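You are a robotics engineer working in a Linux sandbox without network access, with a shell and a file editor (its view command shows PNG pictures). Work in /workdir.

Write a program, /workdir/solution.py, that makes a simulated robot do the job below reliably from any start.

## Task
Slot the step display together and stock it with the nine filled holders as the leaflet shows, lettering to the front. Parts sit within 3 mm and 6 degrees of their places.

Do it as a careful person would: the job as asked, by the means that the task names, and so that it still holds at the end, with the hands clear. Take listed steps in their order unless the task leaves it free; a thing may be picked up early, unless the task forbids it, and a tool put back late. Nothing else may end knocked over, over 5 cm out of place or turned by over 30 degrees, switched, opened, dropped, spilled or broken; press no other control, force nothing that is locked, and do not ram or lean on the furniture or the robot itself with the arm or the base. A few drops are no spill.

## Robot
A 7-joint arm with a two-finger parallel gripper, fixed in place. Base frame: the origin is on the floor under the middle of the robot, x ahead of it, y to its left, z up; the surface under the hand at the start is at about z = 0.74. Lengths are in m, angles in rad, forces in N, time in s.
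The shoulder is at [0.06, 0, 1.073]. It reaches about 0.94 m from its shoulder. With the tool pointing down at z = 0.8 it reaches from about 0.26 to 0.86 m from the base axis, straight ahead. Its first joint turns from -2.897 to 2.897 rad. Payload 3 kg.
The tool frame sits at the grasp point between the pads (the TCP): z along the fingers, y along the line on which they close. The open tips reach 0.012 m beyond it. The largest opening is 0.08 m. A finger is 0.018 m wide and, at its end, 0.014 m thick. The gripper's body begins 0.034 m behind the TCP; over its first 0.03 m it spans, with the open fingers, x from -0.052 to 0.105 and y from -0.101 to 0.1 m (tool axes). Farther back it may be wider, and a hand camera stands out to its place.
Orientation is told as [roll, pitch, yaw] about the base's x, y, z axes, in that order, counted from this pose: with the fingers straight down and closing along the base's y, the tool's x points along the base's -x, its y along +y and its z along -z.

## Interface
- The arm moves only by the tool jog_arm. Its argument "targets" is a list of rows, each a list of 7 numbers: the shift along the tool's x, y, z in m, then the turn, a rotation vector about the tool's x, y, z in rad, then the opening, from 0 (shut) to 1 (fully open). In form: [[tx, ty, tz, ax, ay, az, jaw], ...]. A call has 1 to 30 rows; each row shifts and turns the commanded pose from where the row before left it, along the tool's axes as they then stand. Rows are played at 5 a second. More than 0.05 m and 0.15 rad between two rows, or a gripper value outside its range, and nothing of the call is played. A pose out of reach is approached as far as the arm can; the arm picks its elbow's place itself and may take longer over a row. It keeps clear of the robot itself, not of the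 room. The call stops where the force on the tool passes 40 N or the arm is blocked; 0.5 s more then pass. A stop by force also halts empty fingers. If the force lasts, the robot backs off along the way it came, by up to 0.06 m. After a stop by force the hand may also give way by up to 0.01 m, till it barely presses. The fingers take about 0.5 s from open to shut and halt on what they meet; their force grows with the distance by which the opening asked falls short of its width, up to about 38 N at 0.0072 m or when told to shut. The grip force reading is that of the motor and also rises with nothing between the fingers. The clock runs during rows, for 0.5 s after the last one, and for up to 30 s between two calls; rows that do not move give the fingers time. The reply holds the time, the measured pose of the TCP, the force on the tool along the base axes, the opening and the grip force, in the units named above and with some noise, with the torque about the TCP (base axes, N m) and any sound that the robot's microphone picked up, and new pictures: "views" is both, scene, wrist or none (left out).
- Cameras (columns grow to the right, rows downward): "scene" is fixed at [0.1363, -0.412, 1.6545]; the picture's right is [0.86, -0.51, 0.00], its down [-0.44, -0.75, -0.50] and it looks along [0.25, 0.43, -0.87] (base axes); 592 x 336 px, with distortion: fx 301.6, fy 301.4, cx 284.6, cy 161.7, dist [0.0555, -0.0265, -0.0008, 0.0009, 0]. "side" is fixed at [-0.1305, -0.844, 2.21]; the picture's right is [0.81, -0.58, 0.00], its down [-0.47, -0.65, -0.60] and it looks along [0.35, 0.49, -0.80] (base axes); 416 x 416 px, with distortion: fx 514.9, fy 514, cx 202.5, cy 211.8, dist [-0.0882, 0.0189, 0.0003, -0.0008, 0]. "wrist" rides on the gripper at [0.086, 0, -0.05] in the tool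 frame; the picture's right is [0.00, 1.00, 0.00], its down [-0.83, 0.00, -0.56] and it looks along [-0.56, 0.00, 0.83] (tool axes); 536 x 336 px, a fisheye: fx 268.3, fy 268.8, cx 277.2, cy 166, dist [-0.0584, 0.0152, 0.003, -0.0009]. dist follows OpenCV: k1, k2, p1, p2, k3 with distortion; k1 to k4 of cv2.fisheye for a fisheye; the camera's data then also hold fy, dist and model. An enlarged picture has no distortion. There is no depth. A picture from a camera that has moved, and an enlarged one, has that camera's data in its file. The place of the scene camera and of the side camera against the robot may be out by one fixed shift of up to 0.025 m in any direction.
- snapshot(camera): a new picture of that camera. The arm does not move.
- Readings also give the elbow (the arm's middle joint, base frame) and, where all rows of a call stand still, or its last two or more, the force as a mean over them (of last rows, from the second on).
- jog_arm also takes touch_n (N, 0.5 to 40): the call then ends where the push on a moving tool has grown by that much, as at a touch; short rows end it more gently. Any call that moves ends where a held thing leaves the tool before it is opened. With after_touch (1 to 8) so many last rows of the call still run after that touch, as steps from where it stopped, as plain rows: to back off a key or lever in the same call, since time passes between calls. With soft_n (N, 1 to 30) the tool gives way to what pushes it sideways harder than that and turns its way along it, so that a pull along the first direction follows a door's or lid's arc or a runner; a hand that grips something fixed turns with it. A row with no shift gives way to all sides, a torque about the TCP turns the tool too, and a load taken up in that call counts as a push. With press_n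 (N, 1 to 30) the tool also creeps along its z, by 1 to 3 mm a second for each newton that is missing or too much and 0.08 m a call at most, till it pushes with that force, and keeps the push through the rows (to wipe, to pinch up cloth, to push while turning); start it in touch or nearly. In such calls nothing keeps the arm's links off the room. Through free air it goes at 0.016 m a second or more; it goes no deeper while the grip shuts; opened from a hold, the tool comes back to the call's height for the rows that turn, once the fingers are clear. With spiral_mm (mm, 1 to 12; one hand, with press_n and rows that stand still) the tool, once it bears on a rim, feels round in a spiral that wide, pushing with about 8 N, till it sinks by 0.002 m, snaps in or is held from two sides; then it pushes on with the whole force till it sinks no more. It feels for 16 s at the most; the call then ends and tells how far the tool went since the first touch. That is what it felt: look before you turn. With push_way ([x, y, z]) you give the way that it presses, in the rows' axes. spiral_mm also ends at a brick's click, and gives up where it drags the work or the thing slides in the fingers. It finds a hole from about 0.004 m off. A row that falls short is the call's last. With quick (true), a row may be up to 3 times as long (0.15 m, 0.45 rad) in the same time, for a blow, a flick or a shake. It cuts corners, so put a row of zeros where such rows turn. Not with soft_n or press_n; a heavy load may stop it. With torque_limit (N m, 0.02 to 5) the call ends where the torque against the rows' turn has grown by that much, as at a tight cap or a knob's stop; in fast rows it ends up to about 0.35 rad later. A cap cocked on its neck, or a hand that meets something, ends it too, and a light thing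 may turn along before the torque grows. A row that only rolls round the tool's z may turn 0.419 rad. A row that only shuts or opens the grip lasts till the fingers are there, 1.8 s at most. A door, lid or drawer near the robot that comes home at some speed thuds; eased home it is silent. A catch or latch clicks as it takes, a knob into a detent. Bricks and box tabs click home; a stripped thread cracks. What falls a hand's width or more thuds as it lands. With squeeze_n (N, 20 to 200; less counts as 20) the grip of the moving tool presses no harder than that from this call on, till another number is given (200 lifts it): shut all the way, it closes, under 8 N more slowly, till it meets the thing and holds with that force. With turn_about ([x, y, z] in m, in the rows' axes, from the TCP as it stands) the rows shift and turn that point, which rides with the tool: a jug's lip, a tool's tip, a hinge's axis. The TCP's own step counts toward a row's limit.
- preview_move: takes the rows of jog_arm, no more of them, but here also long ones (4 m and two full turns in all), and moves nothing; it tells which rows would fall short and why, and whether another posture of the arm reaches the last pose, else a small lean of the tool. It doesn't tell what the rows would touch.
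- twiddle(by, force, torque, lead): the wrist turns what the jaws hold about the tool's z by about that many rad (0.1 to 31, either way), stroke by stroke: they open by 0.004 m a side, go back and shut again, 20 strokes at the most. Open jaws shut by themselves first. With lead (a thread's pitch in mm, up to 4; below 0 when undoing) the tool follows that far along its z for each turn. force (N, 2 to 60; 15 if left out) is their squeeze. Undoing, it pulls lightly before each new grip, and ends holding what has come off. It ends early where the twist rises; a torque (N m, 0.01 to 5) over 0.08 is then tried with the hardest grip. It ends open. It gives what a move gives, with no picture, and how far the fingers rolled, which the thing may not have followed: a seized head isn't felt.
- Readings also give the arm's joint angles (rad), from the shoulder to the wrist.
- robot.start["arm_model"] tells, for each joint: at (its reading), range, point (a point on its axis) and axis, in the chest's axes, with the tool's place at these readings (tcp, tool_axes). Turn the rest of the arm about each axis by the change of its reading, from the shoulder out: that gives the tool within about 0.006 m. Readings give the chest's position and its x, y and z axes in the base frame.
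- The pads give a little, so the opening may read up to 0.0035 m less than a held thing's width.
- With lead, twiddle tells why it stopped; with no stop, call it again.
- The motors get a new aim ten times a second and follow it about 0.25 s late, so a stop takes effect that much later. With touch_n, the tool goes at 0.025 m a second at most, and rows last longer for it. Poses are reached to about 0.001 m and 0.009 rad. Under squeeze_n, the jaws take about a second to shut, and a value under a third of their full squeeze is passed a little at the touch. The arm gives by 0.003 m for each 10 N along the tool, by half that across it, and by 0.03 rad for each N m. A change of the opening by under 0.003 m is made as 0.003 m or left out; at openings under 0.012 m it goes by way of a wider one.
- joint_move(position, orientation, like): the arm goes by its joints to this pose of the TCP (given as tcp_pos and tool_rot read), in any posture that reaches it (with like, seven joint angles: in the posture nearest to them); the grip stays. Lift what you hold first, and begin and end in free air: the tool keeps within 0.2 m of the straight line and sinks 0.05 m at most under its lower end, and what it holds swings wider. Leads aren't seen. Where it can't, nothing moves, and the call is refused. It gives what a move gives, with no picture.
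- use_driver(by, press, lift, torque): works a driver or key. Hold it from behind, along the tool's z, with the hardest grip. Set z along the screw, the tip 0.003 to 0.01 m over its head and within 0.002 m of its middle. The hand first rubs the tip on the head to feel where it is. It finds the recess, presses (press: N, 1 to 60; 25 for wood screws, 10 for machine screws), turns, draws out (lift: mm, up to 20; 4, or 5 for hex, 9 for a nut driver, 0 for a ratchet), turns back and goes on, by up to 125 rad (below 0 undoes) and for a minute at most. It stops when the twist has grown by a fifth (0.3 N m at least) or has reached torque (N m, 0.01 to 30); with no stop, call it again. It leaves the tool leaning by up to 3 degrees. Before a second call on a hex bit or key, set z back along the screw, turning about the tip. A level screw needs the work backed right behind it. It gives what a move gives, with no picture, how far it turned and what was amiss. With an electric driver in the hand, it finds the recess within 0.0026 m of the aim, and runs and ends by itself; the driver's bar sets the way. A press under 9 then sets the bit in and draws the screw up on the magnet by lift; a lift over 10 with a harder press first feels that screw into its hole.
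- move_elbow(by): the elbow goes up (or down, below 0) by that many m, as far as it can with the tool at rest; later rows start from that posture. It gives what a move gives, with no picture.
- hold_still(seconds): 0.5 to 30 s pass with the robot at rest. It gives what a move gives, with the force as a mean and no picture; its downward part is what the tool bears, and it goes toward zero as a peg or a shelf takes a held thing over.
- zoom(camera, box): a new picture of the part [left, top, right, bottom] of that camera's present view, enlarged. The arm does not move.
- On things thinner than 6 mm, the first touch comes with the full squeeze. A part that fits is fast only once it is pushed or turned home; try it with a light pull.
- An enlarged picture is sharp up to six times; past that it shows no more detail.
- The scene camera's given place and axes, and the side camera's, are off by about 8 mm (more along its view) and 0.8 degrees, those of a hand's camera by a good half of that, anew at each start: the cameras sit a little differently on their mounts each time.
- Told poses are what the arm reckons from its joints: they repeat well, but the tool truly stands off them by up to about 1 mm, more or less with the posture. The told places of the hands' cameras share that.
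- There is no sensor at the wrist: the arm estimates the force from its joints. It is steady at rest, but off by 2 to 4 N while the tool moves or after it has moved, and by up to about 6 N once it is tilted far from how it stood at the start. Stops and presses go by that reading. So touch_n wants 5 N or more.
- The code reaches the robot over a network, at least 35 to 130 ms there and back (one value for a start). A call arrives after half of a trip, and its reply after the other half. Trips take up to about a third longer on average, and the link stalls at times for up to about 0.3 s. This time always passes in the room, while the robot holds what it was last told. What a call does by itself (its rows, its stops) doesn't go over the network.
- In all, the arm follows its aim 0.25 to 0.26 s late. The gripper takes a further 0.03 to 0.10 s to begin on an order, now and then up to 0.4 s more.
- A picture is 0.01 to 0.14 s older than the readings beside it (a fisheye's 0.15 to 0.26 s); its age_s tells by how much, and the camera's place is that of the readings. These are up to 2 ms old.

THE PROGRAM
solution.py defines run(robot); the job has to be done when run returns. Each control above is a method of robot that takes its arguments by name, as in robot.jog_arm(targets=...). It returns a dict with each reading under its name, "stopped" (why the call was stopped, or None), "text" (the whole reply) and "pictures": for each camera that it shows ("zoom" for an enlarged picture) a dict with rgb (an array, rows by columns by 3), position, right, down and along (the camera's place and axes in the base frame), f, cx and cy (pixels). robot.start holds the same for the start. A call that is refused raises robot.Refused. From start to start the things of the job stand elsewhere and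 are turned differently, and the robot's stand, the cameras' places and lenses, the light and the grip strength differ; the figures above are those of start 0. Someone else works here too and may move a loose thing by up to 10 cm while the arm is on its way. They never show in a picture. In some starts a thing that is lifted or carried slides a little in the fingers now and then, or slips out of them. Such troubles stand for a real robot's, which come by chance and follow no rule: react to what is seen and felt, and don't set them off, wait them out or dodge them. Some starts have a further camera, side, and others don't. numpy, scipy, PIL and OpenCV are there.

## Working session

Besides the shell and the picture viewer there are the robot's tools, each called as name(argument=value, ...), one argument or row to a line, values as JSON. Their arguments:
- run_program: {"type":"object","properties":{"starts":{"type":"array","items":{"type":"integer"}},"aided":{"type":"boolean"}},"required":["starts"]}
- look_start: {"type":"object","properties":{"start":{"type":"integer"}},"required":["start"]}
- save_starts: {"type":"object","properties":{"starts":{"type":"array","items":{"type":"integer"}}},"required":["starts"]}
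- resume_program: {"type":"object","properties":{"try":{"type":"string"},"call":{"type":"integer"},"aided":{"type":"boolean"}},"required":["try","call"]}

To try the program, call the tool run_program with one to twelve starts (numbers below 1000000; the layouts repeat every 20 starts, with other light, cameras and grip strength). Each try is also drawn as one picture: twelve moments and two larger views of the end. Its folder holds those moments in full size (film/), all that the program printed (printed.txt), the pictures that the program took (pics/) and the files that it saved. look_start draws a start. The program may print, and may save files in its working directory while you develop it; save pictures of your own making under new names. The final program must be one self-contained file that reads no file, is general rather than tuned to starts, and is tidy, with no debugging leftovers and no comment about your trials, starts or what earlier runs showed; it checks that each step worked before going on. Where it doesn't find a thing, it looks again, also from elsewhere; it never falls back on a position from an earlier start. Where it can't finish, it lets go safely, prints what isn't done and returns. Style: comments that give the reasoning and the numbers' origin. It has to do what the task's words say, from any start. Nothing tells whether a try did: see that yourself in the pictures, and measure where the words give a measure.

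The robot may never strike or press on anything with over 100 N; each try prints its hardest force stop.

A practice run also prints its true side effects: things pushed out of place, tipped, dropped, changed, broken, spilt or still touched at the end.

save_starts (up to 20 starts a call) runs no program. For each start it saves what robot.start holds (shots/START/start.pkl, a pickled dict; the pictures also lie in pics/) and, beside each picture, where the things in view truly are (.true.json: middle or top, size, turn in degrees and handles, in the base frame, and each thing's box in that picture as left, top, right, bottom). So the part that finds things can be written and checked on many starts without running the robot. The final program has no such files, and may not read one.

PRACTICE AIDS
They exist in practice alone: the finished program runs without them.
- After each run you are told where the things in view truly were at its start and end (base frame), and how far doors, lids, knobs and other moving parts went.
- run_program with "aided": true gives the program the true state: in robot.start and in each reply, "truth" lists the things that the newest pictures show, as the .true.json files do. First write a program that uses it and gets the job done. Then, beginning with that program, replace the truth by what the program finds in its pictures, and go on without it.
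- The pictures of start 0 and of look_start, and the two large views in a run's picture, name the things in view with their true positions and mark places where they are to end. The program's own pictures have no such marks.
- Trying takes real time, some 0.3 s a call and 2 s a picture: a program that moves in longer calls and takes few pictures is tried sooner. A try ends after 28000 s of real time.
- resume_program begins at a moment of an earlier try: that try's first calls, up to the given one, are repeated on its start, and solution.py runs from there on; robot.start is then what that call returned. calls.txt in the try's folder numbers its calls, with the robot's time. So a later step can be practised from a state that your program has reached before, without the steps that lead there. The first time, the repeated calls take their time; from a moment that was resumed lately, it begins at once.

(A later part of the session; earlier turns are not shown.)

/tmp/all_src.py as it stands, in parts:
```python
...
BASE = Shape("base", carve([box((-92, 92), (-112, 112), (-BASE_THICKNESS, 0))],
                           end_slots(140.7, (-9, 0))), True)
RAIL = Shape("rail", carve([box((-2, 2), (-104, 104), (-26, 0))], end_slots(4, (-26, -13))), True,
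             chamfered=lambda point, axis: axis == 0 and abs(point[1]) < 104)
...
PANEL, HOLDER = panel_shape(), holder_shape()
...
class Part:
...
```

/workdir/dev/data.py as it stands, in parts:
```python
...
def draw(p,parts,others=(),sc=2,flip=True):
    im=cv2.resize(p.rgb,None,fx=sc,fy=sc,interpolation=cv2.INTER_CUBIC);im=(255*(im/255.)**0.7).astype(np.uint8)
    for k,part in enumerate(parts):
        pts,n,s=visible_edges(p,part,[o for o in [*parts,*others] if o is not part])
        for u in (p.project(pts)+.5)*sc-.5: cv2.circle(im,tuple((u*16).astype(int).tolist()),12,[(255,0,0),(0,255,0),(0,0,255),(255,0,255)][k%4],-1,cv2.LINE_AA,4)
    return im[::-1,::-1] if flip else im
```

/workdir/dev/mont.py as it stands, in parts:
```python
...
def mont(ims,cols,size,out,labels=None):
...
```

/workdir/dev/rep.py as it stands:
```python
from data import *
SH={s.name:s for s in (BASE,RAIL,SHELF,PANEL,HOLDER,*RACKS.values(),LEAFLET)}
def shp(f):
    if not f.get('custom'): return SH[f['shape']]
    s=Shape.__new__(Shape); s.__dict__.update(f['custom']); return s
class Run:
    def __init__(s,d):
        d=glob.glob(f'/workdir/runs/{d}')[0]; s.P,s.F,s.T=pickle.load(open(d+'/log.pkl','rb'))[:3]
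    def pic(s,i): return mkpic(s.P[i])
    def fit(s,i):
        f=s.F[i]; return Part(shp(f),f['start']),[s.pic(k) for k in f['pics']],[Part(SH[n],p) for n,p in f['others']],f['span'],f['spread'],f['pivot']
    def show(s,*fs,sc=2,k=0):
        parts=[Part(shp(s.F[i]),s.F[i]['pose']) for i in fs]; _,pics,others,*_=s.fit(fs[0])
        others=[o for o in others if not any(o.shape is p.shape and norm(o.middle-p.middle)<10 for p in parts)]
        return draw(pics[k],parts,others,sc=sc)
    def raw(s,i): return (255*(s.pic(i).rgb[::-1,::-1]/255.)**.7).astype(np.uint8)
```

run_program(
  starts=[63,64,65,66,68,69,70,71,72,73,74,80],
  aided=true,
)

```text
start 63: the program ran to its end; ended at 1279 s after 697 calls; force stops 0; side effects: none; picture: runs/031_start63/film.png
truly, at the start (base frame, m): stepped side panel middle [0.627, 0.296, 0.797], turned 180.0 degrees; stepped side panel middle [0.672, 0.296, 0.797], turned 180.0 degrees; name board middle [0.392, 0.034, 0.759], turned -90.0 degrees; pocket shelf middle [0.4, 0.302, 0.758], turned -90.0 degrees; filled gift holder middle [0.527, -0.228, 0.804], turned -92.0 degrees; filled gift holder middle [0.427, -0.146, 0.804], turned -85.0 degrees; filled gift holder middle [0.627, -0.31, 0.804], turned -78.0 degrees; notched rail middle [0.428, 0.034, 0.759], turned -90.0 degrees; pocket shelf middle [0.48, 0.302, 0.758], turned -90.0 degrees; filled gift holder middle [0.444, -0.311, 0.804], turned 140.0 degrees; filled gift holder middle [0.62, -0.14, 0.804], turned 78.0 degrees; filled gift holder middle [0.442, -0.211, 0.804], turned -91.0 degrees; notched rail middle [0.464, 0.034, 0.759], turned -90.0 degrees; pocket shelf middle [0.56, 0.302, 0.758], turned -90.0 degrees; filled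 gift holder middle [0.527, -0.31, 0.804], turned -100.0 degrees; filled gift holder middle [0.627, -0.228, 0.804], turned -93.0 degrees
truly, at the end (base frame, m): stepped side panel middle [0.594, 0.127, 0.801], turned -90.0 degrees; stepped side panel middle [0.594, -0.059, 0.801], turned -90.0 degrees; name board middle [0.52, 0.035, 0.775], turned -90.0 degrees; pocket shelf middle [0.4, 0.302, 0.758], turned -90.0 degrees; filled gift holder middle [0.527, -0.228, 0.804], turned -92.0 degrees; filled gift holder middle [0.427, -0.146, 0.804], turned -85.0 degrees; filled gift holder middle [0.627, -0.31, 0.804], turned -78.0 degrees; notched rail middle [0.631, 0.034, 0.831], turned -90.0 degrees; pocket shelf middle [0.481, 0.305, 0.758], turned -90.0 degrees; filled gift holder middle [0.444, -0.311, 0.804], turned 140.0 degrees; filled gift holder middle [0.62, -0.14, 0.804], turned 78.0 degrees; filled gift holder middle [0.443, -0.211, 0.804], turned -91.0 degrees; notched rail middle [0.576, 0.035, 0.803], turned -90.0 degrees; pocket shelf middle [0.56, 0.302, 0.758], turned -90.0 degrees; filled gift holder middle [0.527, -0.31, 0.804], turned -100.0 degrees; filled gift holder middle [0.627, -0.228, 0.804], turned -93.0 degrees
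seated 5

start 64: the program ran to its end; ended at 1910 s after 884 calls; force stops 0; side effects: none; picture: runs/031_start64/film.png
truly, at the start (base frame, m): stepped side panel middle [0.269, 0.759, 0.797], turned -135.0 degrees; stepped side panel middle [0.301, 0.791, 0.797], turned -135.0 degrees; name board middle [0.289, 0.407, 0.759], turned -45.0 degrees; pocket shelf middle [0.105, 0.602, 0.758], turned -45.0 degrees; filled gift holder middle [0.569, 0.318, 0.804], turned -47.0 degrees; filled gift holder middle [0.441, 0.305, 0.804], turned -40.0 degrees; filled gift holder middle [0.698, 0.33, 0.804], turned -33.0 degrees; notched rail middle [0.314, 0.433, 0.759], turned -45.0 degrees; pocket shelf middle [0.161, 0.659, 0.758], turned -45.0 degrees; filled gift holder middle [0.561, 0.207, 0.804], turned 34.0 degrees; filled gift holder middle [0.582, 0.446, 0.804], turned -44.0 degrees; filled gift holder middle [0.499, 0.247, 0.804], turned -37.0 degrees; notched rail middle [0.339, 0.458, 0.759], turned -45.0 degrees; pocket shelf middle [0.218, 0.716, 0.758], turned -45.0 degrees; filled gift holder middle [0.627, 0.26, 0.804], turned -55.0 degrees; filled gift holder middle [0.64, 0.388, 0.804], turned -48.0 degrees
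truly, at the end (base frame, m): stepped side panel middle [0.363, 0.618, 0.801], turned -45.0 degrees; stepped side panel middle [0.492, 0.496, 0.809], turned -41.0 degrees; name board middle [0.379, 0.501, 0.782], turned -43.0 degrees; pocket shelf middle [0.105, 0.603, 0.758], turned -45.0 degrees; filled gift holder middle [0.569, 0.318, 0.804], turned -47.0 degrees; filled gift holder middle [0.441, 0.305, 0.804], turned -40.0 degrees; filled gift holder middle [0.698, 0.33, 0.804], turned -33.0 degrees; notched rail middle [0.277, 0.577, 0.759], turned -135.0 degrees; pocket shelf middle [0.161, 0.659, 0.758], turned -45.0 degrees; filled gift holder middle [0.561, 0.207, 0.804], turned 34.0 degrees; filled gift holder middle [0.582, 0.446, 0.804], turned -44.0 degrees; filled gift holder middle [0.499, 0.247, 0.804], turned -37.0 degrees; notched rail middle [0.277, 0.659, 0.765], turned 13.0 degrees; pocket shelf middle [0.218, 0.716, 0.758], turned -45.0 degrees; filled gift holder middle [0.627, 0.26, 0.804], turned -55.0 degrees; filled gift holder middle [0.64, 0.388, 0.804], turned -48.0 degrees
seated 2

start 65: the program ran to its end; ended at 976 s after 492 calls; force stops 0; side effects: none; picture: runs/031_start65/film.png
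truly, at the start (base frame, m): stepped side panel middle [0.305, 0.723, 0.797], turned -135.0 degrees; stepped side panel middle [0.337, 0.755, 0.797], turned -135.0 degrees; name board middle [0.324, 0.372, 0.759], turned -45.0 degrees; pocket shelf middle [0.14, 0.567, 0.758], turned -45.0 degrees; filled gift holder middle [0.605, 0.282, 0.804], turned -47.0 degrees; filled gift holder middle [0.476, 0.27, 0.804], turned -40.0 degrees; filled gift holder middle [0.733, 0.295, 0.804], turned -33.0 degrees; notched rail middle [0.349, 0.397, 0.759], turned -45.0 degrees; pocket shelf middle [0.197, 0.624, 0.758], turned -45.0 degrees; filled gift holder middle [0.592, 0.154, 0.804], turned -51.0 degrees; filled gift holder middle [0.617, 0.411, 0.804], turned -44.0 degrees; filled gift holder middle [0.534, 0.212, 0.804], turned -37.0 degrees; notched rail middle [0.375, 0.423, 0.759], turned -45.0 degrees; pocket shelf middle [0.253, 0.68, 0.758], turned -45.0 degrees; filled gift holder middle [0.68, 0.216, 0.804], turned 66.0 degrees; filled gift holder middle [0.675, 0.353, 0.804], turned -48.0 degrees
truly, at the end (base frame, m): stepped side panel middle [0.401, 0.581, 0.801], turned -45.0 degrees; stepped side panel middle [0.533, 0.449, 0.801], turned -45.0 degrees; name board middle [0.414, 0.462, 0.775], turned -45.0 degrees; pocket shelf middle [0.14, 0.567, 0.758], turned -45.0 degrees; filled gift holder middle [0.605, 0.282, 0.804], turned -47.0 degrees; filled gift holder middle [0.476, 0.27, 0.804], turned -40.0 degrees; filled gift holder middle [0.733, 0.295, 0.804], turned -33.0 degrees; notched rail middle [0.493, 0.541, 0.831], turned 135.0 degrees; pocket shelf middle [0.196, 0.624, 0.758], turned -45.0 degrees; filled gift holder middle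 [0.592, 0.153, 0.804], turned -51.0 degrees; filled gift holder middle [0.617, 0.411, 0.804], turned -44.0 degrees; filled gift holder middle [0.534, 0.212, 0.804], turned -37.0 degrees; notched rail middle [0.453, 0.502, 0.803], turned -45.0 degrees; pocket shelf middle [0.253, 0.68, 0.758], turned -45.0 degrees; filled gift holder middle [0.68, 0.216, 0.804], turned 66.0 degrees; filled gift holder middle [0.675, 0.353, 0.804], turned -48.0 degrees
seated 5

start 66: the program ran to its end; ended at 1724 s after 840 calls; force stops 2, the hardest at 40 N; side effects: none; picture: runs/031_start66/film.png
truly, at the start (base frame, m): stepped side panel middle [0.163, 0.653, 0.797], turned -135.0 degrees; stepped side panel middle [0.195, 0.684, 0.797], turned -135.0 degrees; name board middle [0.182, 0.301, 0.759], turned -45.0 degrees; pocket shelf middle [-0.001, 0.496, 0.758], turned -45.0 degrees; filled gift holder middle [0.463, 0.212, 0.804], turned -47.0 degrees; filled gift holder middle [0.315, 0.198, 0.804], turned 137.0 degrees; filled gift holder middle [0.592, 0.224, 0.804], turned -33.0 degrees; notched rail middle [0.208, 0.327, 0.759], turned -45.0 degrees; pocket shelf middle [0.055, 0.553, 0.758], turned -45.0 degrees; filled gift holder middle [0.433, 0.093, 0.804], turned -134.0 degrees; filled gift holder middle [0.476, 0.34, 0.804], turned -44.0 degrees; filled gift holder middle [0.378, 0.126, 0.804], turned -173.0 degrees; notched rail middle [0.233, 0.352, 0.759], turned -45.0 degrees; pocket shelf middle [0.112, 0.61, 0.758], turned -45.0 degrees; filled gift holder middle [0.521, 0.154, 0.804], turned -55.0 degrees; filled gift holder middle [0.534, 0.282, 0.804], turned -48.0 degrees
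truly, at the end (base frame, m): stepped side panel middle [0.26, 0.51, 0.801], turned -45.0 degrees; stepped side panel middle [0.392, 0.379, 0.801], turned -45.0 degrees; name board middle [0.274, 0.392, 0.775], turned -45.0 degrees; pocket shelf middle [-0.001, 0.496, 0.758], turned -45.0 degrees; filled gift holder middle [0.463, 0.212, 0.804], turned -47.0 degrees; filled gift holder middle [0.445, 0.16, 0.804], turned 135.0 degrees; filled gift holder middle [0.592, 0.224, 0.804], turned -33.0 degrees; notched rail middle [0.352, 0.471, 0.831], turned -45.0 degrees; pocket shelf middle [0.055, 0.553, 0.758], turned -45.0 degrees; filled gift holder middle [0.433, 0.093, 0.804], turned -134.0 degrees; filled gift holder middle [0.476, 0.34, 0.804], turned -44.0 degrees; filled gift holder middle [0.378, 0.126, 0.804], turned -172.0 degrees; notched rail middle [0.313, 0.431, 0.803], turned -45.0 degrees; pocket shelf middle [0.11, 0.611, 0.758], turned -44.0 degrees; filled gift holder middle [0.521, 0.154, 0.804], turned -55.0 degrees; filled gift holder middle [0.534, 0.282, 0.804], turned -48.0 degrees
seated 5

start 68: the program ran to its end; ended at 1455 s after 732 calls; force stops 0; side effects: none; picture: runs/031_start68/film.png
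truly, at the start (base frame, m): stepped side panel middle [0.269, 0.688, 0.797], turned -135.0 degrees; stepped side panel middle [0.301, 0.72, 0.797], turned -135.0 degrees; name board middle [0.288, 0.337, 0.759], turned -45.0 degrees; pocket shelf middle [0.105, 0.532, 0.758], turned -45.0 degrees; filled gift holder middle [0.569, 0.247, 0.804], turned -47.0 degrees; filled gift holder middle [0.455, 0.245, 0.804], turned 24.0 degrees; filled gift holder middle [0.698, 0.26, 0.804], turned -33.0 degrees; notched rail middle [0.314, 0.362, 0.759], turned -45.0 degrees; pocket shelf middle [0.161, 0.588, 0.758], turned -45.0 degrees; filled gift holder middle [0.557, 0.118, 0.804], turned -51.0 degrees; filled gift holder middle [0.582, 0.376, 0.804], turned -44.0 degrees; filled gift holder middle [0.499, 0.176, 0.804], turned -37.0 degrees; notched rail middle [0.339, 0.387, 0.759], turned -45.0 degrees; pocket shelf middle [0.218, 0.645, 0.758], turned -45.0 degrees; filled gift holder middle [0.638, 0.205, 0.804], turned -140.0 degrees; filled gift holder middle [0.64, 0.318, 0.804], turned -48.0 degrees
truly, at the end (base frame, m): stepped side panel middle [0.359, 0.557, 0.801], turned -47.0 degrees; stepped side panel middle [0.485, 0.421, 0.801], turned -47.0 degrees; name board middle [0.367, 0.438, 0.775], turned -47.0 degrees; pocket shelf middle [0.105, 0.532, 0.758], turned -45.0 degrees; filled gift holder middle [0.57, 0.247, 0.804], turned -47.0 degrees; filled gift holder middle [0.455, 0.245, 0.804], turned 24.0 degrees; filled gift holder middle [0.698, 0.26, 0.804], turned -33.0 degrees; notched rail middle [0.449, 0.514, 0.831], turned -47.0 degrees; pocket shelf middle [0.161, 0.588, 0.758], turned -45.0 degrees; filled gift holder middle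 [0.557, 0.118, 0.804], turned -51.0 degrees; filled gift holder middle [0.582, 0.376, 0.804], turned -44.0 degrees; filled gift holder middle [0.499, 0.176, 0.804], turned -37.0 degrees; notched rail middle [0.409, 0.476, 0.803], turned -47.0 degrees; pocket shelf middle [0.217, 0.646, 0.758], turned -45.0 degrees; filled gift holder middle [0.638, 0.205, 0.804], turned -140.0 degrees; filled gift holder middle [0.64, 0.318, 0.804], turned -48.0 degrees
seated 5

start 69: the program ran to its end; ended at 785 s after 402 calls; force stops 0; side effects: none; picture: runs/031_start69/film.png
truly, at the start (base frame, m): stepped side panel middle [0.234, 0.794, 0.797], turned -135.0 degrees; stepped side panel middle [0.266, 0.826, 0.797], turned -135.0 degrees; name board middle [0.253, 0.443, 0.759], turned -45.0 degrees; pocket shelf middle [0.069, 0.638, 0.758], turned -45.0 degrees; filled gift holder middle [0.534, 0.353, 0.804], turned -47.0 degrees; filled gift holder middle [0.42, 0.351, 0.804], turned -88.0 degrees; filled gift holder middle [0.661, 0.352, 0.804], turned -67.0 degrees; notched rail middle [0.279, 0.468, 0.759], turned -45.0 degrees; pocket shelf middle [0.126, 0.694, 0.758], turned -45.0 degrees; filled gift holder middle [0.521, 0.224, 0.804], turned -51.0 degrees; filled gift holder middle [0.536, 0.492, 0.804], turned -138.0 degrees; filled gift holder middle [0.463, 0.282, 0.804], turned -37.0 degrees; notched rail middle [0.304, 0.494, 0.759], turned -45.0 degrees; pocket shelf middle [0.182, 0.751, 0.758], turned -45.0 degrees; filled gift holder middle [0.592, 0.295, 0.804], turned -55.0 degrees; filled gift holder middle [0.605, 0.424, 0.804], turned -48.0 degrees
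truly, at the end (base frame, m): stepped side panel middle [0.33, 0.652, 0.801], turned -45.0 degrees; stepped side panel middle [0.462, 0.52, 0.801], turned -45.0 degrees; name board middle [0.343, 0.533, 0.775], turned -45.0 degrees; pocket shelf middle [0.069, 0.638, 0.758], turned -45.0 degrees; filled gift holder middle [0.534, 0.353, 0.804], turned -47.0 degrees; filled gift holder middle [0.42, 0.351, 0.804], turned -88.0 degrees; filled gift holder middle [0.661, 0.352, 0.804], turned -67.0 degrees; notched rail middle [0.422, 0.612, 0.831], turned -45.0 degrees; pocket shelf middle [0.126, 0.694, 0.758], turned -45.0 degrees; filled gift holder middle [0.521, 0.224, 0.804], turned -51.0 degrees; filled gift holder middle [0.536, 0.492, 0.804], turned -138.0 degrees; filled gift holder middle [0.463, 0.282, 0.804], turned -37.0 degrees; notched rail middle [0.383, 0.572, 0.803], turned -45.0 degrees; pocket shelf middle [0.182, 0.751, 0.758], turned -45.0 degrees; filled gift holder middle [0.592, 0.295, 0.804], turned -55.0 degrees; filled gift holder middle [0.605, 0.424, 0.804], turned -48.0 degrees
seated 5

start 70: the program ran to its end; ended at 1023 s after 501 calls; force stops 1, the hardest at 40 N; side effects: none; picture: runs/031_start70/film.png
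truly, at the start (base frame, m): stepped side panel middle [0.234, 0.723, 0.797], turned -135.0 degrees; stepped side panel middle [0.266, 0.755, 0.797], turned -135.0 degrees; name board middle [0.253, 0.372, 0.759], turned -45.0 degrees; pocket shelf middle [0.069, 0.567, 0.758], turned -45.0 degrees; filled gift holder middle [0.539, 0.302, 0.804], turned 140.0 degrees; filled gift holder middle [0.413, 0.284, 0.804], turned -44.0 degrees; filled gift holder middle [0.663, 0.295, 0.804], turned -33.0 degrees; notched rail middle [0.279, 0.397, 0.759], turned -45.0 degrees; pocket shelf middle [0.126, 0.624, 0.758], turned -45.0 degrees; filled gift holder middle [0.515, 0.163, 0.804], turned 116.0 degrees; filled gift holder middle [0.547, 0.411, 0.804], turned -44.0 degrees; filled gift holder middle [0.463, 0.212, 0.804], turned -37.0 degrees; notched rail middle [0.304, 0.423, 0.759], turned -45.0 degrees; pocket shelf middle [0.182, 0.68, 0.758], turned -45.0 degrees; filled gift holder middle [0.592, 0.224, 0.804], turned -55.0 degrees; filled gift holder middle [0.605, 0.353, 0.804], turned -48.0 degrees
truly, at the end (base frame, m): stepped side panel middle [0.33, 0.581, 0.801], turned -45.0 degrees; stepped side panel middle [0.462, 0.449, 0.801], turned -45.0 degrees; name board middle [0.343, 0.462, 0.775], turned -45.0 degrees; pocket shelf middle [0.07, 0.567, 0.758], turned -45.0 degrees; filled gift holder middle [0.539, 0.303, 0.804], turned 140.0 degrees; filled gift holder middle [0.413, 0.285, 0.804], turned -44.0 degrees; filled gift holder middle [0.663, 0.295, 0.804], turned -33.0 degrees; notched rail middle [0.422, 0.541, 0.831], turned -45.0 degrees; pocket shelf middle [0.126, 0.624, 0.758], turned -45.0 degrees; filled gift holder middle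 [0.515, 0.163, 0.804], turned 116.0 degrees; filled gift holder middle [0.547, 0.411, 0.804], turned -44.0 degrees; filled gift holder middle [0.463, 0.212, 0.804], turned -37.0 degrees; notched rail middle [0.382, 0.502, 0.803], turned -45.0 degrees; pocket shelf middle [0.183, 0.68, 0.758], turned -45.0 degrees; filled gift holder middle [0.592, 0.224, 0.804], turned -55.0 degrees; filled gift holder middle [0.605, 0.353, 0.804], turned -48.0 degrees
seated 5

start 71: the program ran to its end; ended at 1627 s after 685 calls; force stops 1, the hardest at 40 N; side effects: none; picture: runs/031_start71/film.png
truly, at the start (base frame, m): stepped side panel middle [0.34, 0.688, 0.797], turned -135.0 degrees; stepped side panel middle [0.372, 0.72, 0.797], turned -135.0 degrees; name board middle [0.359, 0.337, 0.759], turned -45.0 degrees; pocket shelf middle [0.175, 0.532, 0.758], turned -45.0 degrees; filled gift holder middle [0.64, 0.247, 0.804], turned -47.0 degrees; filled gift holder middle [0.511, 0.234, 0.804], turned -40.0 degrees; filled gift holder middle [0.769, 0.26, 0.804], turned -33.0 degrees; notched rail middle [0.385, 0.362, 0.759], turned -45.0 degrees; pocket shelf middle [0.232, 0.588, 0.758], turned -45.0 degrees; filled gift holder middle [0.627, 0.118, 0.804], turned -51.0 degrees; filled gift holder middle [0.653, 0.376, 0.804], turned -44.0 degrees; filled gift holder middle [0.576, 0.182, 0.804], turned 17.0 degrees; notched rail middle [0.41, 0.387, 0.759], turned -45.0 degrees; pocket shelf middle [0.289, 0.645, 0.758], turned -45.0 degrees; filled gift holder middle [0.698, 0.189, 0.804], turned -55.0 degrees; filled gift holder middle [0.718, 0.328, 0.804], turned -27.0 degrees
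truly, at the end (base frame, m): stepped side panel middle [0.436, 0.545, 0.801], turned -45.0 degrees; stepped side panel middle [0.568, 0.414, 0.801], turned -45.0 degrees; name board middle [0.449, 0.427, 0.775], turned -45.0 degrees; pocket shelf middle [0.175, 0.532, 0.758], turned -45.0 degrees; filled gift holder middle [0.64, 0.247, 0.804], turned -47.0 degrees; filled gift holder middle [0.511, 0.234, 0.804], turned -40.0 degrees; filled gift holder middle [0.769, 0.26, 0.804], turned -33.0 degrees; notched rail middle [0.529, 0.506, 0.831], turned -45.0 degrees; pocket shelf middle [0.232, 0.588, 0.758], turned -45.0 degrees; filled gift holder middle [0.627, 0.118, 0.804], turned -51.0 degrees; filled gift holder middle [0.653, 0.376, 0.804], turned -44.0 degrees; filled gift holder middle [0.576, 0.182, 0.804], turned 17.0 degrees; notched rail middle [0.489, 0.466, 0.803], turned -45.0 degrees; pocket shelf middle [0.289, 0.645, 0.758], turned -45.0 degrees; filled gift holder middle [0.698, 0.189, 0.804], turned -55.0 degrees; filled gift holder middle [0.718, 0.328, 0.804], turned -27.0 degrees
seated 5

start 72: the program ran to its end; ended at 2158 s after 883 calls; force stops 0; side effects: none; picture: runs/031_start72/film.png
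truly, at the start (base frame, m): stepped side panel middle [0.305, 0.653, 0.797], turned -135.0 degrees; stepped side panel middle [0.337, 0.684, 0.797], turned -135.0 degrees; name board middle [0.324, 0.301, 0.759], turned -45.0 degrees; pocket shelf middle [0.14, 0.496, 0.758], turned -45.0 degrees; filled gift holder middle [0.605, 0.212, 0.804], turned -47.0 degrees; filled gift holder middle [0.468, 0.211, 0.804], turned 121.0 degrees; filled gift holder middle [0.733, 0.224, 0.804], turned -33.0 degrees; notched rail middle [0.349, 0.327, 0.759], turned -45.0 degrees; pocket shelf middle [0.197, 0.553, 0.758], turned -45.0 degrees; filled gift holder middle [0.592, 0.083, 0.804], turned -51.0 degrees; filled gift holder middle [0.617, 0.34, 0.804], turned -44.0 degrees; filled gift holder middle [0.534, 0.141, 0.804], turned -37.0 degrees; notched rail middle [0.375, 0.352, 0.759], turned -45.0 degrees; pocket shelf middle [0.253, 0.61, 0.758], turned -45.0 degrees; filled gift holder middle [0.663, 0.154, 0.804], turned -55.0 degrees; filled gift holder middle [0.675, 0.282, 0.804], turned -48.0 degrees
truly, at the end (base frame, m): stepped side panel middle [0.4, 0.51, 0.801], turned -45.0 degrees; stepped side panel middle [0.532, 0.378, 0.801], turned -45.0 degrees; name board middle [0.413, 0.391, 0.775], turned -45.0 degrees; pocket shelf middle [0.14, 0.496, 0.758], turned -45.0 degrees; filled gift holder middle [0.605, 0.212, 0.804], turned -47.0 degrees; filled gift holder middle [0.468, 0.211, 0.804], turned 121.0 degrees; filled gift holder middle [0.733, 0.224, 0.804], turned -33.0 degrees; notched rail middle [0.339, 0.364, 0.759], turned -45.0 degrees; pocket shelf middle [0.197, 0.553, 0.758], turned -45.0 degrees; filled gift holder middle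 [0.592, 0.083, 0.804], turned -51.0 degrees; filled gift holder middle [0.617, 0.34, 0.804], turned -44.0 degrees; filled gift holder middle [0.534, 0.141, 0.804], turned -37.0 degrees; notched rail middle [0.452, 0.431, 0.803], turned -45.0 degrees; pocket shelf middle [0.253, 0.61, 0.758], turned -45.0 degrees; filled gift holder middle [0.663, 0.154, 0.804], turned -55.0 degrees; filled gift holder middle [0.675, 0.282, 0.804], turned -48.0 degrees
seated 4

start 73: the program ran to its end; ended at 1112 s after 544 calls; force stops 2, the hardest at 40 N; side effects: none; picture: runs/031_start73/film.png
truly, at the start (base frame, m): stepped side panel middle [0.163, 0.653, 0.797], turned -135.0 degrees; stepped side panel middle [0.195, 0.684, 0.797], turned -135.0 degrees; name board middle [0.182, 0.301, 0.759], turned -45.0 degrees; pocket shelf middle [-0.001, 0.496, 0.758], turned -45.0 degrees; filled gift holder middle [0.461, 0.19, 0.804], turned 66.0 degrees; filled gift holder middle [0.335, 0.199, 0.804], turned -40.0 degrees; filled gift holder middle [0.588, 0.208, 0.804], turned -163.0 degrees; notched rail middle [0.208, 0.327, 0.759], turned -45.0 degrees; pocket shelf middle [0.055, 0.553, 0.758], turned -45.0 degrees; filled gift holder middle [0.451, 0.083, 0.804], turned -51.0 degrees; filled gift holder middle [0.494, 0.337, 0.804], turned -137.0 degrees; filled gift holder middle [0.393, 0.141, 0.804], turned -37.0 degrees; notched rail middle [0.233, 0.352, 0.759], turned -45.0 degrees; pocket shelf middle [0.112, 0.61, 0.758], turned -45.0 degrees; filled gift holder middle [0.521, 0.154, 0.804], turned -55.0 degrees; filled gift holder middle [0.534, 0.282, 0.804], turned -48.0 degrees
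truly, at the end (base frame, m): stepped side panel middle [0.26, 0.51, 0.801], turned -45.0 degrees; stepped side panel middle [0.391, 0.379, 0.801], turned -45.0 degrees; name board middle [0.272, 0.391, 0.775], turned -45.0 degrees; pocket shelf middle [-0.001, 0.496, 0.758], turned -45.0 degrees; filled gift holder middle [0.461, 0.19, 0.804], turned 66.0 degrees; filled gift holder middle [0.335, 0.199, 0.804], turned -40.0 degrees; filled gift holder middle [0.588, 0.208, 0.804], turned -163.0 degrees; notched rail middle [0.312, 0.431, 0.803], turned -45.0 degrees; pocket shelf middle [0.055, 0.553, 0.758], turned -45.0 degrees; filled gift holder middle [0.451, 0.083, 0.804], turned -51.0 degrees; filled gift holder middle [0.494, 0.337, 0.804], turned -137.0 degrees; filled gift holder middle [0.393, 0.141, 0.804], turned -37.0 degrees; notched rail middle [0.351, 0.471, 0.831], turned -45.0 degrees; pocket shelf middle [0.112, 0.61, 0.758], turned -45.0 degrees; filled gift holder middle [0.521, 0.154, 0.804], turned -55.0 degrees; filled gift holder middle [0.534, 0.282, 0.804], turned -48.0 degrees
seated 5

start 74: the program ran to its end; ended at 854 s after 445 calls; force stops 0; side effects: none; picture: runs/031_start74/film.png
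truly, at the start (base frame, m): stepped side panel middle [0.199, 0.688, 0.797], turned -135.0 degrees; stepped side panel middle [0.231, 0.72, 0.797], turned -135.0 degrees; name board middle [0.218, 0.337, 0.759], turned -45.0 degrees; pocket shelf middle [0.034, 0.532, 0.758], turned -45.0 degrees; filled gift holder middle [0.499, 0.247, 0.804], turned -47.0 degrees; filled gift holder middle [0.382, 0.244, 0.804], turned -143.0 degrees; filled gift holder middle [0.61, 0.268, 0.804], turned 21.0 degrees; notched rail middle [0.243, 0.362, 0.759], turned -45.0 degrees; pocket shelf middle [0.091, 0.588, 0.758], turned -45.0 degrees; filled gift holder middle [0.486, 0.118, 0.804], turned -51.0 degrees; filled gift holder middle [0.511, 0.376, 0.804], turned -44.0 degrees; filled gift holder middle [0.428, 0.176, 0.804], turned -37.0 degrees; notched rail middle [0.269, 0.387, 0.759], turned -45.0 degrees; pocket shelf middle [0.147, 0.645, 0.758], turned -45.0 degrees; filled gift holder middle [0.557, 0.189, 0.804], turned -55.0 degrees; filled gift holder middle [0.569, 0.318, 0.804], turned -48.0 degrees
truly, at the end (base frame, m): stepped side panel middle [0.295, 0.546, 0.801], turned -45.0 degrees; stepped side panel middle [0.426, 0.414, 0.801], turned -45.0 degrees; name board middle [0.308, 0.427, 0.775], turned -45.0 degrees; pocket shelf middle [0.034, 0.532, 0.758], turned -45.0 degrees; filled gift holder middle [0.499, 0.247, 0.804], turned -47.0 degrees; filled gift holder middle [0.382, 0.244, 0.804], turned -143.0 degrees; filled gift holder middle [0.61, 0.268, 0.804], turned 22.0 degrees; notched rail middle [0.387, 0.506, 0.831], turned -45.0 degrees; pocket shelf middle [0.091, 0.588, 0.758], turned -45.0 degrees; filled gift holder middle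 [0.486, 0.118, 0.804], turned -51.0 degrees; filled gift holder middle [0.511, 0.376, 0.804], turned -44.0 degrees; filled gift holder middle [0.428, 0.176, 0.804], turned -37.0 degrees; notched rail middle [0.347, 0.467, 0.803], turned -45.0 degrees; pocket shelf middle [0.147, 0.645, 0.758], turned -45.0 degrees; filled gift holder middle [0.557, 0.189, 0.804], turned -55.0 degrees; filled gift holder middle [0.569, 0.318, 0.804], turned -48.0 degrees
seated 5

start 80: the program ran to its end; ended at 1255 s after 606 calls; force stops 1, the hardest at 40 N; side effects: none; picture: runs/031_start80/film.png
truly, at the start (base frame, m): stepped side panel middle [0.577, 0.296, 0.797], turned -180.0 degrees; stepped side panel middle [0.622, 0.296, 0.797], turned -180.0 degrees; name board middle [0.342, 0.034, 0.759], turned -90.0 degrees; pocket shelf middle [0.35, 0.302, 0.758], turned -90.0 degrees; filled gift holder middle [0.477, -0.228, 0.804], turned -92.0 degrees; filled gift holder middle [0.377, -0.146, 0.804], turned -85.0 degrees; filled gift holder middle [0.577, -0.31, 0.804], turned -78.0 degrees; notched rail middle [0.378, 0.034, 0.759], turned -90.0 degrees; pocket shelf middle [0.43, 0.302, 0.758], turned -90.0 degrees; filled gift holder middle [0.377, -0.31, 0.804], turned -96.0 degrees; filled gift holder middle [0.574, -0.163, 0.804], turned 3.0 degrees; filled gift holder middle [0.37, -0.235, 0.804], turned 178.0 degrees; notched rail middle [0.414, 0.034, 0.759], turned -90.0 degrees; pocket shelf middle [0.51, 0.302, 0.758], turned -90.0 degrees; filled gift holder middle [0.477, -0.31, 0.804], turned -100.0 degrees; filled gift holder middle [0.577, -0.228, 0.804], turned -93.0 degrees
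truly, at the end (base frame, m): stepped side panel middle [0.544, 0.127, 0.801], turned -90.0 degrees; stepped side panel middle [0.545, -0.059, 0.801], turned -90.0 degrees; name board middle [0.47, 0.034, 0.775], turned -90.0 degrees; pocket shelf middle [0.35, 0.302, 0.758], turned -90.0 degrees; filled gift holder middle [0.477, -0.228, 0.804], turned -92.0 degrees; filled gift holder middle [0.377, -0.146, 0.804], turned -85.0 degrees; filled gift holder middle [0.577, -0.31, 0.804], turned -78.0 degrees; notched rail middle [0.581, 0.034, 0.831], turned -90.0 degrees; pocket shelf middle [0.43, 0.302, 0.758], turned -90.0 degrees; filled gift holder middle [0.377, -0.31, 0.804], turned -96.0 degrees; filled gift holder middle [0.574, -0.163, 0.804], turned 3.0 degrees; filled gift holder middle [0.37, -0.235, 0.804], turned 178.0 degrees; notched rail middle [0.526, 0.034, 0.803], turned -90.0 degrees; pocket shelf middle [0.51, 0.302, 0.758], turned -90.0 degrees; filled gift holder middle [0.477, -0.31, 0.804], turned -100.0 degrees; filled gift holder middle [0.577, -0.228, 0.804], turned -93.0 degrees
seated 5
```

```bash
cd /workdir; for s in 64 72 66 71 68 63 73 70 80; do echo "#$s"; dev/sum 031 $s | cut -c1-620; done
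```

```text
#64
p21 ! the held thing left the tool;p35 S 0.7 [41 199 41|0 -0.1 0.9] ;
 D rail;p60 S 0.7 [-111 47 0|0.5 0 0.8] ;p63 Rto 4;
 D rail;p84 S 0.7 [-106 45 -9.3|-1.0 0 0] ;p86 Rto 26;p89 levered 3.6;
 D rail;p110 S 0.8 [18 17 39|0.9 0.3 0] ;p112 Rto 26;p115 levered 3.6;p121 ! the back rail only goes in half way;p135 S 0.9 [37 -1.9 86|0 0 1.0] ;p140 ! the display isn't where it was;p158 S 0.6 [-14 216 7.2|-1.0 0 0] ;p160 Rto 26;p163 levered 3.6;p165 ! the display isn't where it was;p183 S 0.8 [-90 127 1.4|0 0 1.0] ;p193 S 0.8 [-71 2.3 24|0 0 1.0] ;p201 S 0.8 [-16 5.0 55|0 -0.1 0.9] ;p201 Rto 4;p204 ! the place of the middle rail isn't seen clearly;
#72

 D rail;p42 S 0.5 [-139 47 -0.6|-0.5 0 0.8] ;p50 S 0.5 [-139 47 -0.4|-0.5 0 0.8] ;p54 S 0.3 [-139 61 1.0|-0.3 0 0.9] ;p62 S 0.5 [-139 47 -0.5|-0.5 0 0.8] ;p70 S 0.5 [-139 47 -0.4|-0.5 0 0.8] ;p78 S 0.7 [35 0.9 69|-0.2 0 0.9] ;p80 Rto 4;p81 ! the rail isn't where it was seen;p95 S 0.5 [-139 47 -0.7|-0.5 0 0.8] ;p99 S 0.2 [29 -112 81|-0.1 -0.8 0.4] ;p107 S 0.5 [93 -7.9 -1.0|0.1 0 0.9] ;p111 S 0.2 [3.0 105 -10|-1.0 0 0.1] ;p119 S 0.6 [-139 47 -0.9|-0.5 0 0.8] ;p127 S 0.6 [-139 47 -0.8|-0.5 0 0.8] ;p135 S 0.5 [-139 47 -0.4|-0.5 0 0.8] ;p138 Rto 4;
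 D rail;p159 S 0.6 [-47 46 28|-0.8 0.2 -0.4] ;p161 Rto 26;p162 ! the fingers have missed the rail;p176 S 0.7 [-58 44 27|-0.9 0.2 0] ;p178 Rto 26;p179 ! there is no free rack on which to stand the rail up;p196 S 0.8 [-58 43 27|-0.9 0.2 0] ;p198 Rto 26;p199 ! there is no free rack on which to stand the rail up;p216 S 0.8 [-58 43 27|-0.9 0.2 0] ;p218 Rto 26;p221 levered 3.4;
 D rail;
#66

 D rail;p42 S 0.8 [-182 46 1.1|0 0 1.0] ;p45 Rto 4;p46 ! the force on the tool passed its limit at 40 N (the r;p62 S 0.7 [-65 147 3.0|0.9 0 0.3] ;p65 Rto 26;p66 ! the held thing left the tool;p82 S 0.7 [-59 124 -9.5|1.0 0 0] ;p85 !! no rescue rail 0;p86 !! no rescue rail 0;p94 Rto 26;p95 ! the force on the tool passed its limit at 40 N (the r;p104 Rto 26;p107 levered 3.5;
 D rail;p122 S 0.6 [-134 39 12|0.9 -0.1 0] ;p125 Rto 26;p126 ! something is in the way;p143 S 0.7 [-124 -40 -2.4|1.0 0 0] ;p146 R 1 T;p157 S 0.6 [-116 -285 46|0 0 1.0] ;p158 R 1 T;p169 S 0.6 [-17 -284 46|0 0 1.0] ;p170 Rto 26;p173 levered 3.5;
 D rail;p194 S 0.8 [-149 39 1.0|0 0 1.0] ;
#71

 D rail;p42 S 0.6 [-111 52 -5.8|-0.9 0 -0.3] ;p50 S 0.6 [95 4.2 -5.1|0.1 0 0.9] ;p58 S 0.6 [-112 51 -5.5|-0.9 0 -0.3] ;p66 S 0.6 [-111 51 -5.7|-0.9 0 -0.3] ;p74 S 0.5 [-111 51 -5.4|-0.9 0 -0.3] ;p82 S 0.5 [-111 51 -5.9|-0.9 0 -0.3] ;p90 S 0.5 [-111 51 -5.9|-0.9 0 -0.3] ;p93 Rto 26;p95 ! the force on the tool passed its limit at 40 N (the r;p110 S 0.6 [-210 -25 0.7|-0.2 0 0.9] ;
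 D rail;p135 S 0.7 [-105 50 -9.9|1.0 0 0] ;p145 S 0.8 [-74 0.1 16|0 0 1.0] ;p145 Rto 26;p148 levered 3.2;
 D rail;p169 S 0.8 [41 49 64|0 0.5 0.8] ;
#68

 D rail;p43 S 0.7 [-108 55 -9.6|-1.0 0 0] ;p46 Rto 26;p49 levered 3.3;p55 ! the front rail only goes in half way;p69 S 0.8 [-74 -2.9 30|0 0 1.0] ;p76 ! the place of the front rail isn't seen clearly;p94 S 0.7 [-43 160 7.7|-1.0 0 0] ;p104 S 0.7 [0.4 -98 43|0 0.1 0.9] ;p104 Rto 56;p111 Rto 26;p114 levered 3.3;
 D rail;p135 S 0.8 [-130 27 1.7|0 0 1.0] ;
 D rail;p159 S 0.8 [-119 27 1.8|0 0 1.0] ;p161 Rto 4;
#63

 D rail;p43 S 0.7 [-190 57 -3.4|0.8 0 0.4] ;p46 Rto 26;p49 levered 3.6;p55 ! the front rail only goes in half way;p69 S 0.9 [-74 -3.1 30|0 0 1.0] ;
 D rail;p94 S 0.7 [-108 45 -10|-1.0 0 0] ;p96 Rto 26;p99 levered 3.4;
 D rail;p120 S 0.7 [-99 46 -3.3|-0.8 0 0.6] ;p122 Rto 26;p138 ! the back rail doesn't go in;p153 S 0.8 [37 0.1 72|0 0 1.0] ;
#73

 D rail;p42 S 0.8 [-178 35 -2.4|-0.7 0 0.6] ;p45 Rto 26;p49 ! the force on the tool passed its limit at 40 N (the r;p64 S 0.8 [-75 0.2 17|0 0 1.0] ;
 D rail;p84 S 0.8 [-99 46 -3.0|-0.7 0 0.6] ;p86 Rto 26;p87 ! the force on the tool passed its limit at 40 N (the r;p104 S 0.8 [-98 46 1.4|0 0 1.0] ;p112 Rto 4;
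 D rail;p127 S 0.9 [-75 46 43|0 0 1.0] ;
#70

 D rail;p42 S 0.7 [-196 43 8.8|0 0 1.0] ;
 D rail;p67 S 0.8 [1.1 43 46|-0.9 0.4 0] ;p69 Rto 26;p70 ! the force on the tool passed its limit at 40 N (the r;p85 S 0.7 [-207 -24 -2.1|-1.0 0 0] ;p87 Rto 26;p90 levered 3.4;
 D rail;p111 S 0.9 [-112 43 1.3|0 0 1.0] ;p113 Rto 4;
#80

 D rail;p42 S 0.7 [-65 34 26|-0.9 0.2 0] ;p45 Rto 26;p46 ! there is no free rack on which to stand the rail up;p61 S 0.7 [-65 34 26|-0.9 0.2 0] ;p64 Rto 26;p67 levered 3.3;
 D rail;p88 S 0.8 [-42 49 30|-0.9 0.2 0] ;p90 Rto 26;p91 ! the force on the tool passed its limit at 40 N (the r;p106 S 0.7 [-207 24 -1.8|-1.0 0 0] ;p108 Rto 26;p111 levered 3.3;
 D rail;p132 S 0.8 [-52 49 40|0 0.2 0.9] ;
```

```bash
cd /workdir && dev/lg 031 64 113 119; echo; dev/lg 031 64 137 142; echo; dev/lg 031 64 163 167; echo;  dev/lg 031 68 72 78; echo; dev/lg 031 63 47 53; echo; dev/lg 031 63 123 128
```

```text
c465 p113 pick 0.86 [-0.10 0.30 0.34 -0.17 -0.15 -0.74]
c467 p113 down [-0.06 -0.29 0.26 1.42 5.37 0.25] [-2.00 -0.70 0.50]
c468 p113 shut 25.40 24.90 [-1.90 -0.70 0.40]
c470 p113 carry 40 185.62
c475 p113 laid 0 [-171.11 -32.97 5.74] [0.02 -0.20 -0.41 -3.11 2.41 4.74]
c486 p114 !! jog_arm stopped in row 1: the held thing left the tool; the commanded pose is now the measured one
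c492 p115 levered 3.60 [0.20 -1.40 -1.60]
c495 p116 grip 0.85 [0.00 0.45 -0.00 0.13 0.79 -2.08] 3.60 
c495 p116 carry 48 140.08
c499 p117 grip 0.82 [0.01 0.00 3.31 -0.00 -0.38 -0.00] 3.60 MOVED
c499 p117 display 8 0.75 [0.58 -0.25 0.37 0.68 -1.87 8.06]
c499 p117 carry 2 148.45
c502 p117 unsettled [0.36 -0.63 -0.10 -2.00 -2.00 -0.02]
c504 p118 grip 0.86 [0.00 0.04 -0.06 0.00 -0.18 -0.52] 3.60 
c504 p118 seat 0.81 [-0.34 -0.34 0.28 1.02 -1.90 0.88]
c506 p118 sink [0 0] [-0.12 0.64 11.83 -1.55 -0.43 -0.18] [-1.80 -0.50 0.80]
c510 p119 grip 0.86 [-0.00 -0.03 -0.08 0.01 -0.13 0.30] 3.60 
c510 p119 seat 0.73 [0.12 0.02 0.26 0.31 -0.70 4.12]
c515 p119 sink [0 0] [0.05 0.34 11.74 1.40 -1.35 -2.42] [0.50 -1.90 0.40]

c586 p137 display 8 0.81 [0.30 0.03 0.19 1.42 -0.64 1.16]
c586 p137 placed rail 0.79 0.88 [0.52 0.14 -0.02 0.10 0.64 1.52] 0.21
c586 p137 placed rail 0.92 0.92 [0.49 0.21 0.05 0.35 -1.70 2.00] 0.48
c587 p137 == back rail 1205.20
c592 p138 pick 0.89 [-0.32 -0.09 -0.04 0.21 -0.00 -0.78]
c595 p138 down [0.21 -0.45 -0.54 0.49 -2.56 0.53] [-0.60 -2.00 0.80]
c596 p138 shut 3.80 25.00 [-1.00 -1.80 0.60]
c598 p139 grip 0.81 [0.13 0.88 0.11 0.59 -0.11 0.66] 3.80 
c599 p139 carry 2 138.50
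c602 p140 grip 0.84 [0.06 0.03 0.05 1.25 -0.18 -3.04] 3.80 
c602 p140 display 8 0.32 [-0.05 0.64 -0.19 0.54 0.37 9.13]
c602 p140 display 110 0.32 [0.48 0.76 -0.33 2.48 -0.34 13.83]
c602 p140 display 20 0.33 [0.65 0.77 -0.29 2.09 1.55 15.83]
c602 p140 display 8 0.32 [0.67 0.76 -0.28 1.77 1.29 16.01]
c602 p140 !! SETBACK the display isn't where it was
c603 p141 grip 0.84 [-0.02 0.05 0.05 0.32 -0.23 -0.67] 3.80 
c604 p141 carry 18 138.99
c607 p142 grip 0.83 [-0.03 -0.00 0.11 -0.11 -0.60 0.24] 3.80 
c609 p142 set down True [-0.50 0.32 -1.01 -4.14 -3.95 1.99] [0.30 -1.10 0.70]

c704 p163 levered 3.60 [0.40 -1.80 -0.60]
c707 p164 grip 0.85 [0.20 0.46 -0.01 0.13 2.43 -2.20] 3.60 
c707 p164 carry 52 140.19
c711 p165 grip 0.88 [0.11 0.00 0.03 -0.00 0.30 0.12] 3.60 
c711 p165 display 8 0.43 [-0.18 2.54 0.49 1.28 -1.29 -1.33]
c711 p165 display 110 0.44 [-0.21 2.63 0.48 1.43 -2.15 -1.60]
c711 p165 display 20 0.44 [-0.22 2.64 0.49 1.18 -2.14 -1.59]
c711 p165 display 8 0.44 [-0.21 2.64 0.48 1.28 -2.08 -1.54]
c711 p165 !! SETBACK the display isn't where it was
c712 p166 grip 0.88 [-0.03 0.07 0.01 0.02 -0.18 -0.66] 3.60 
c713 p166 carry 15 140.42
c716 p167 grip 0.86 [-0.00 -0.09 0.10 -0.04 -0.46 -0.23] 3.60 
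c718 p167 set down True [-0.52 0.30 -0.51 -0.01 -2.30 2.91] [0.60 -0.80 0.00]

c325 p72 lettering 0.18
c326 p72 == front rail 621.20
c331 p73 pick 0.70 [-0.53 -0.09 0.06 0.30 -0.01 0.53]
c333 p73 down [0.77 0.29 0.00 -2.31 -4.17 -2.06] [1.60 2.10 0.50]
c334 p73 shut 3.70 39.00 [1.10 2.50 0.20]
c336 p74 grip 0.75 [0.15 -0.01 0.05 2.11 -0.76 0.05] 3.70 
c337 p74 carry 2 91.32
c340 p75 grip 0.62 [0.13 0.07 0.00 0.53 0.00 -1.14] 3.70 
c340 p75 display 8 0.33 [-1.74 8.47 -0.35 0.79 -3.33 -23.11]
c340 p75 display 110 0.36 [-1.72 9.19 0.85 9.62 -1.45 -22.78]
c340 p75 display 20 0.44 [-1.48 9.85 1.01 9.73 -1.43 -25.69]
c340 p75 display 8 0.44 [-1.21 10.36 0.84 7.56 -2.04 -28.37]
c340 p75 carry 3 91.29
c344 p76 grip 0.72 [-0.08 -0.07 -0.00 0.80 -0.82 0.94] 3.70 
c344 p76 seat 0.43 [0.18 0.59 0.02 -0.26 -0.10 -2.98]
c344 p76 !! SETBACK the place of the front rail isn't seen clearly
c345 p77 grip 0.76 [-0.02 -0.00 -0.02 0.72 -0.64 0.24] 3.70 
c346 p77 carry 31 91.41
c350 p78 grip 0.64 [0.03 -0.03 -0.05 2.14 -0.51 3.28] 3.30 
c352 p78 set down True [0.12 0.08 -0.46 2.27 -1.78 5.83] [-0.20 2.20 0.30]

c194 p47 pick 0.82 [0.12 0.41 -0.33 -0.48 -0.31 -0.68]
c196 p47 down [0.33 0.21 0.32 5.11 -0.07 0.52] [0.00 0.60 1.60]
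c197 p47 shut 23.80 25.10 [-0.10 0.40 1.90]
c199 p47 carry 30 50.27
c203 p47 laid -25 [-207.76 -97.17 3.14] [0.05 -0.12 -0.05 -2.69 0.89 2.24]
c217 p48 !! jog_arm stopped in row 1: the held thing left the tool; the commanded pose is now the measured one
c223 p49 levered 3.60 [-0.40 -0.60 0.80]
c226 p50 grip 0.69 [-0.02 -0.54 -0.12 -0.53 0.96 1.89] 3.60 
c226 p50 carry 33 92.58
c230 p51 grip 0.79 [-0.47 0.06 0.42 -0.37 0.10 -1.93] 3.60 
c230 p51 display 8 0.77 [0.57 -0.33 0.04 1.82 -1.05 1.99]
c233 p52 grip 0.72 [-0.35 -0.01 -0.27 -0.44 -0.44 0.61] 3.60 
c233 p52 seat 0.79 [0.38 -0.08 0.04 2.48 0.92 2.75]
c236 p52 sink [0 0] [0.24 0.46 11.88 1.09 -2.39 0.06] [-0.50 0.70 1.80]
c240 p53 grip 0.74 [-0.11 -0.02 -0.17 -0.51 0.07 0.54] 3.60 
c240 p53 seat 0.80 [0.46 -0.11 0.13 2.56 0.46 2.81]
c243 p53 sink [0 0] [-0.14 0.04 12.65 -0.18 -0.17 0.70] [-0.30 -0.40 1.80]

c538 p123 pick 0.84 [-0.29 -0.08 -0.09 -0.51 2.03 0.35]
c540 p123 down [0.18 -0.92 -0.06 0.83 -0.79 -2.98] [-0.10 0.10 1.40]
c541 p123 shut 3.80 24.80 [-0.20 0.10 1.70]
c544 p124 grip 0.61 [-0.12 0.42 -0.25 -0.86 -0.95 2.67] 3.80 
c544 p124 carry 16 148.73
c547 p125 grip 0.59 [-0.01 -0.05 -0.11 -1.59 -0.53 3.42] 3.80 
c547 p125 display 8 0.73 [-0.21 0.28 0.66 -1.93 -3.31 0.05]
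c550 p126 grip 0.66 [-0.00 0.01 -0.14 -1.06 -0.60 2.09] 3.80 
c550 p126 seat 0.80 [-0.74 0.61 0.57 -1.46 -1.70 0.38]
c552 p126 sink [0 0] [-0.04 0.28 28.30 0.14 -1.58 0.20] [-1.30 -0.20 2.60]
c556 p127 grip 0.66 [0.00 0.01 -0.13 -0.73 -0.59 1.28] 3.80 
c556 p127 seat 0.74 [-0.51 0.61 0.66 -1.38 -1.50 0.91]
c558 p127 sink [0 0] [0.30 0.22 28.68 0.20 -2.50 -1.07] [-1.20 -0.80 2.10]
c562 p128 grip 0.63 [0.01 0.02 -0.12 -0.27 -0.54 0.67] 3.80 
c562 p128 seat 0.81 [-0.34 1.01 0.68 -1.33 -1.59 0.12]
c565 p128 sink [0 0.30] [-0.16 0.13 28.86 -0.54 -2.89 -1.31] [-0.80 0.00 1.70]
```

```bash
cd /workdir && cat > dev/t4.py <<'E'
from rep import *
ims=[]
for run,ps in (('031_start64',(118,139,140)),('031_start68',(75,)),('031_start63',(52,127))):
  R=Run(run)
  for p in ps:
    pic=R.pic(p)
    parts=[Part(SH[n],q) for n,q,c,s in R.P[p+1]['parts']]
    ims.append(draw(pic,[q for q in parts if q.shape in (RAIL,PANEL,BASE)],[],sc=2))
mont(ims,3,640,'/workdir/dev/o.png')
E
dev/py t4.py; grep -n "^59[6-9]\|^60[0-2]" runs/031_start64/calls.txt | cut -c1-200
```

```text
596:596 1222.1 s jog_arm
597:597 1223.2 s hold_still
598:598 1223.3 s zoom
599:599 1225.3 s jog_arm
600:600 1227.2 s jog_arm
601:601 1228.3 s hold_still
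602:602 1228.3 s zoom
```

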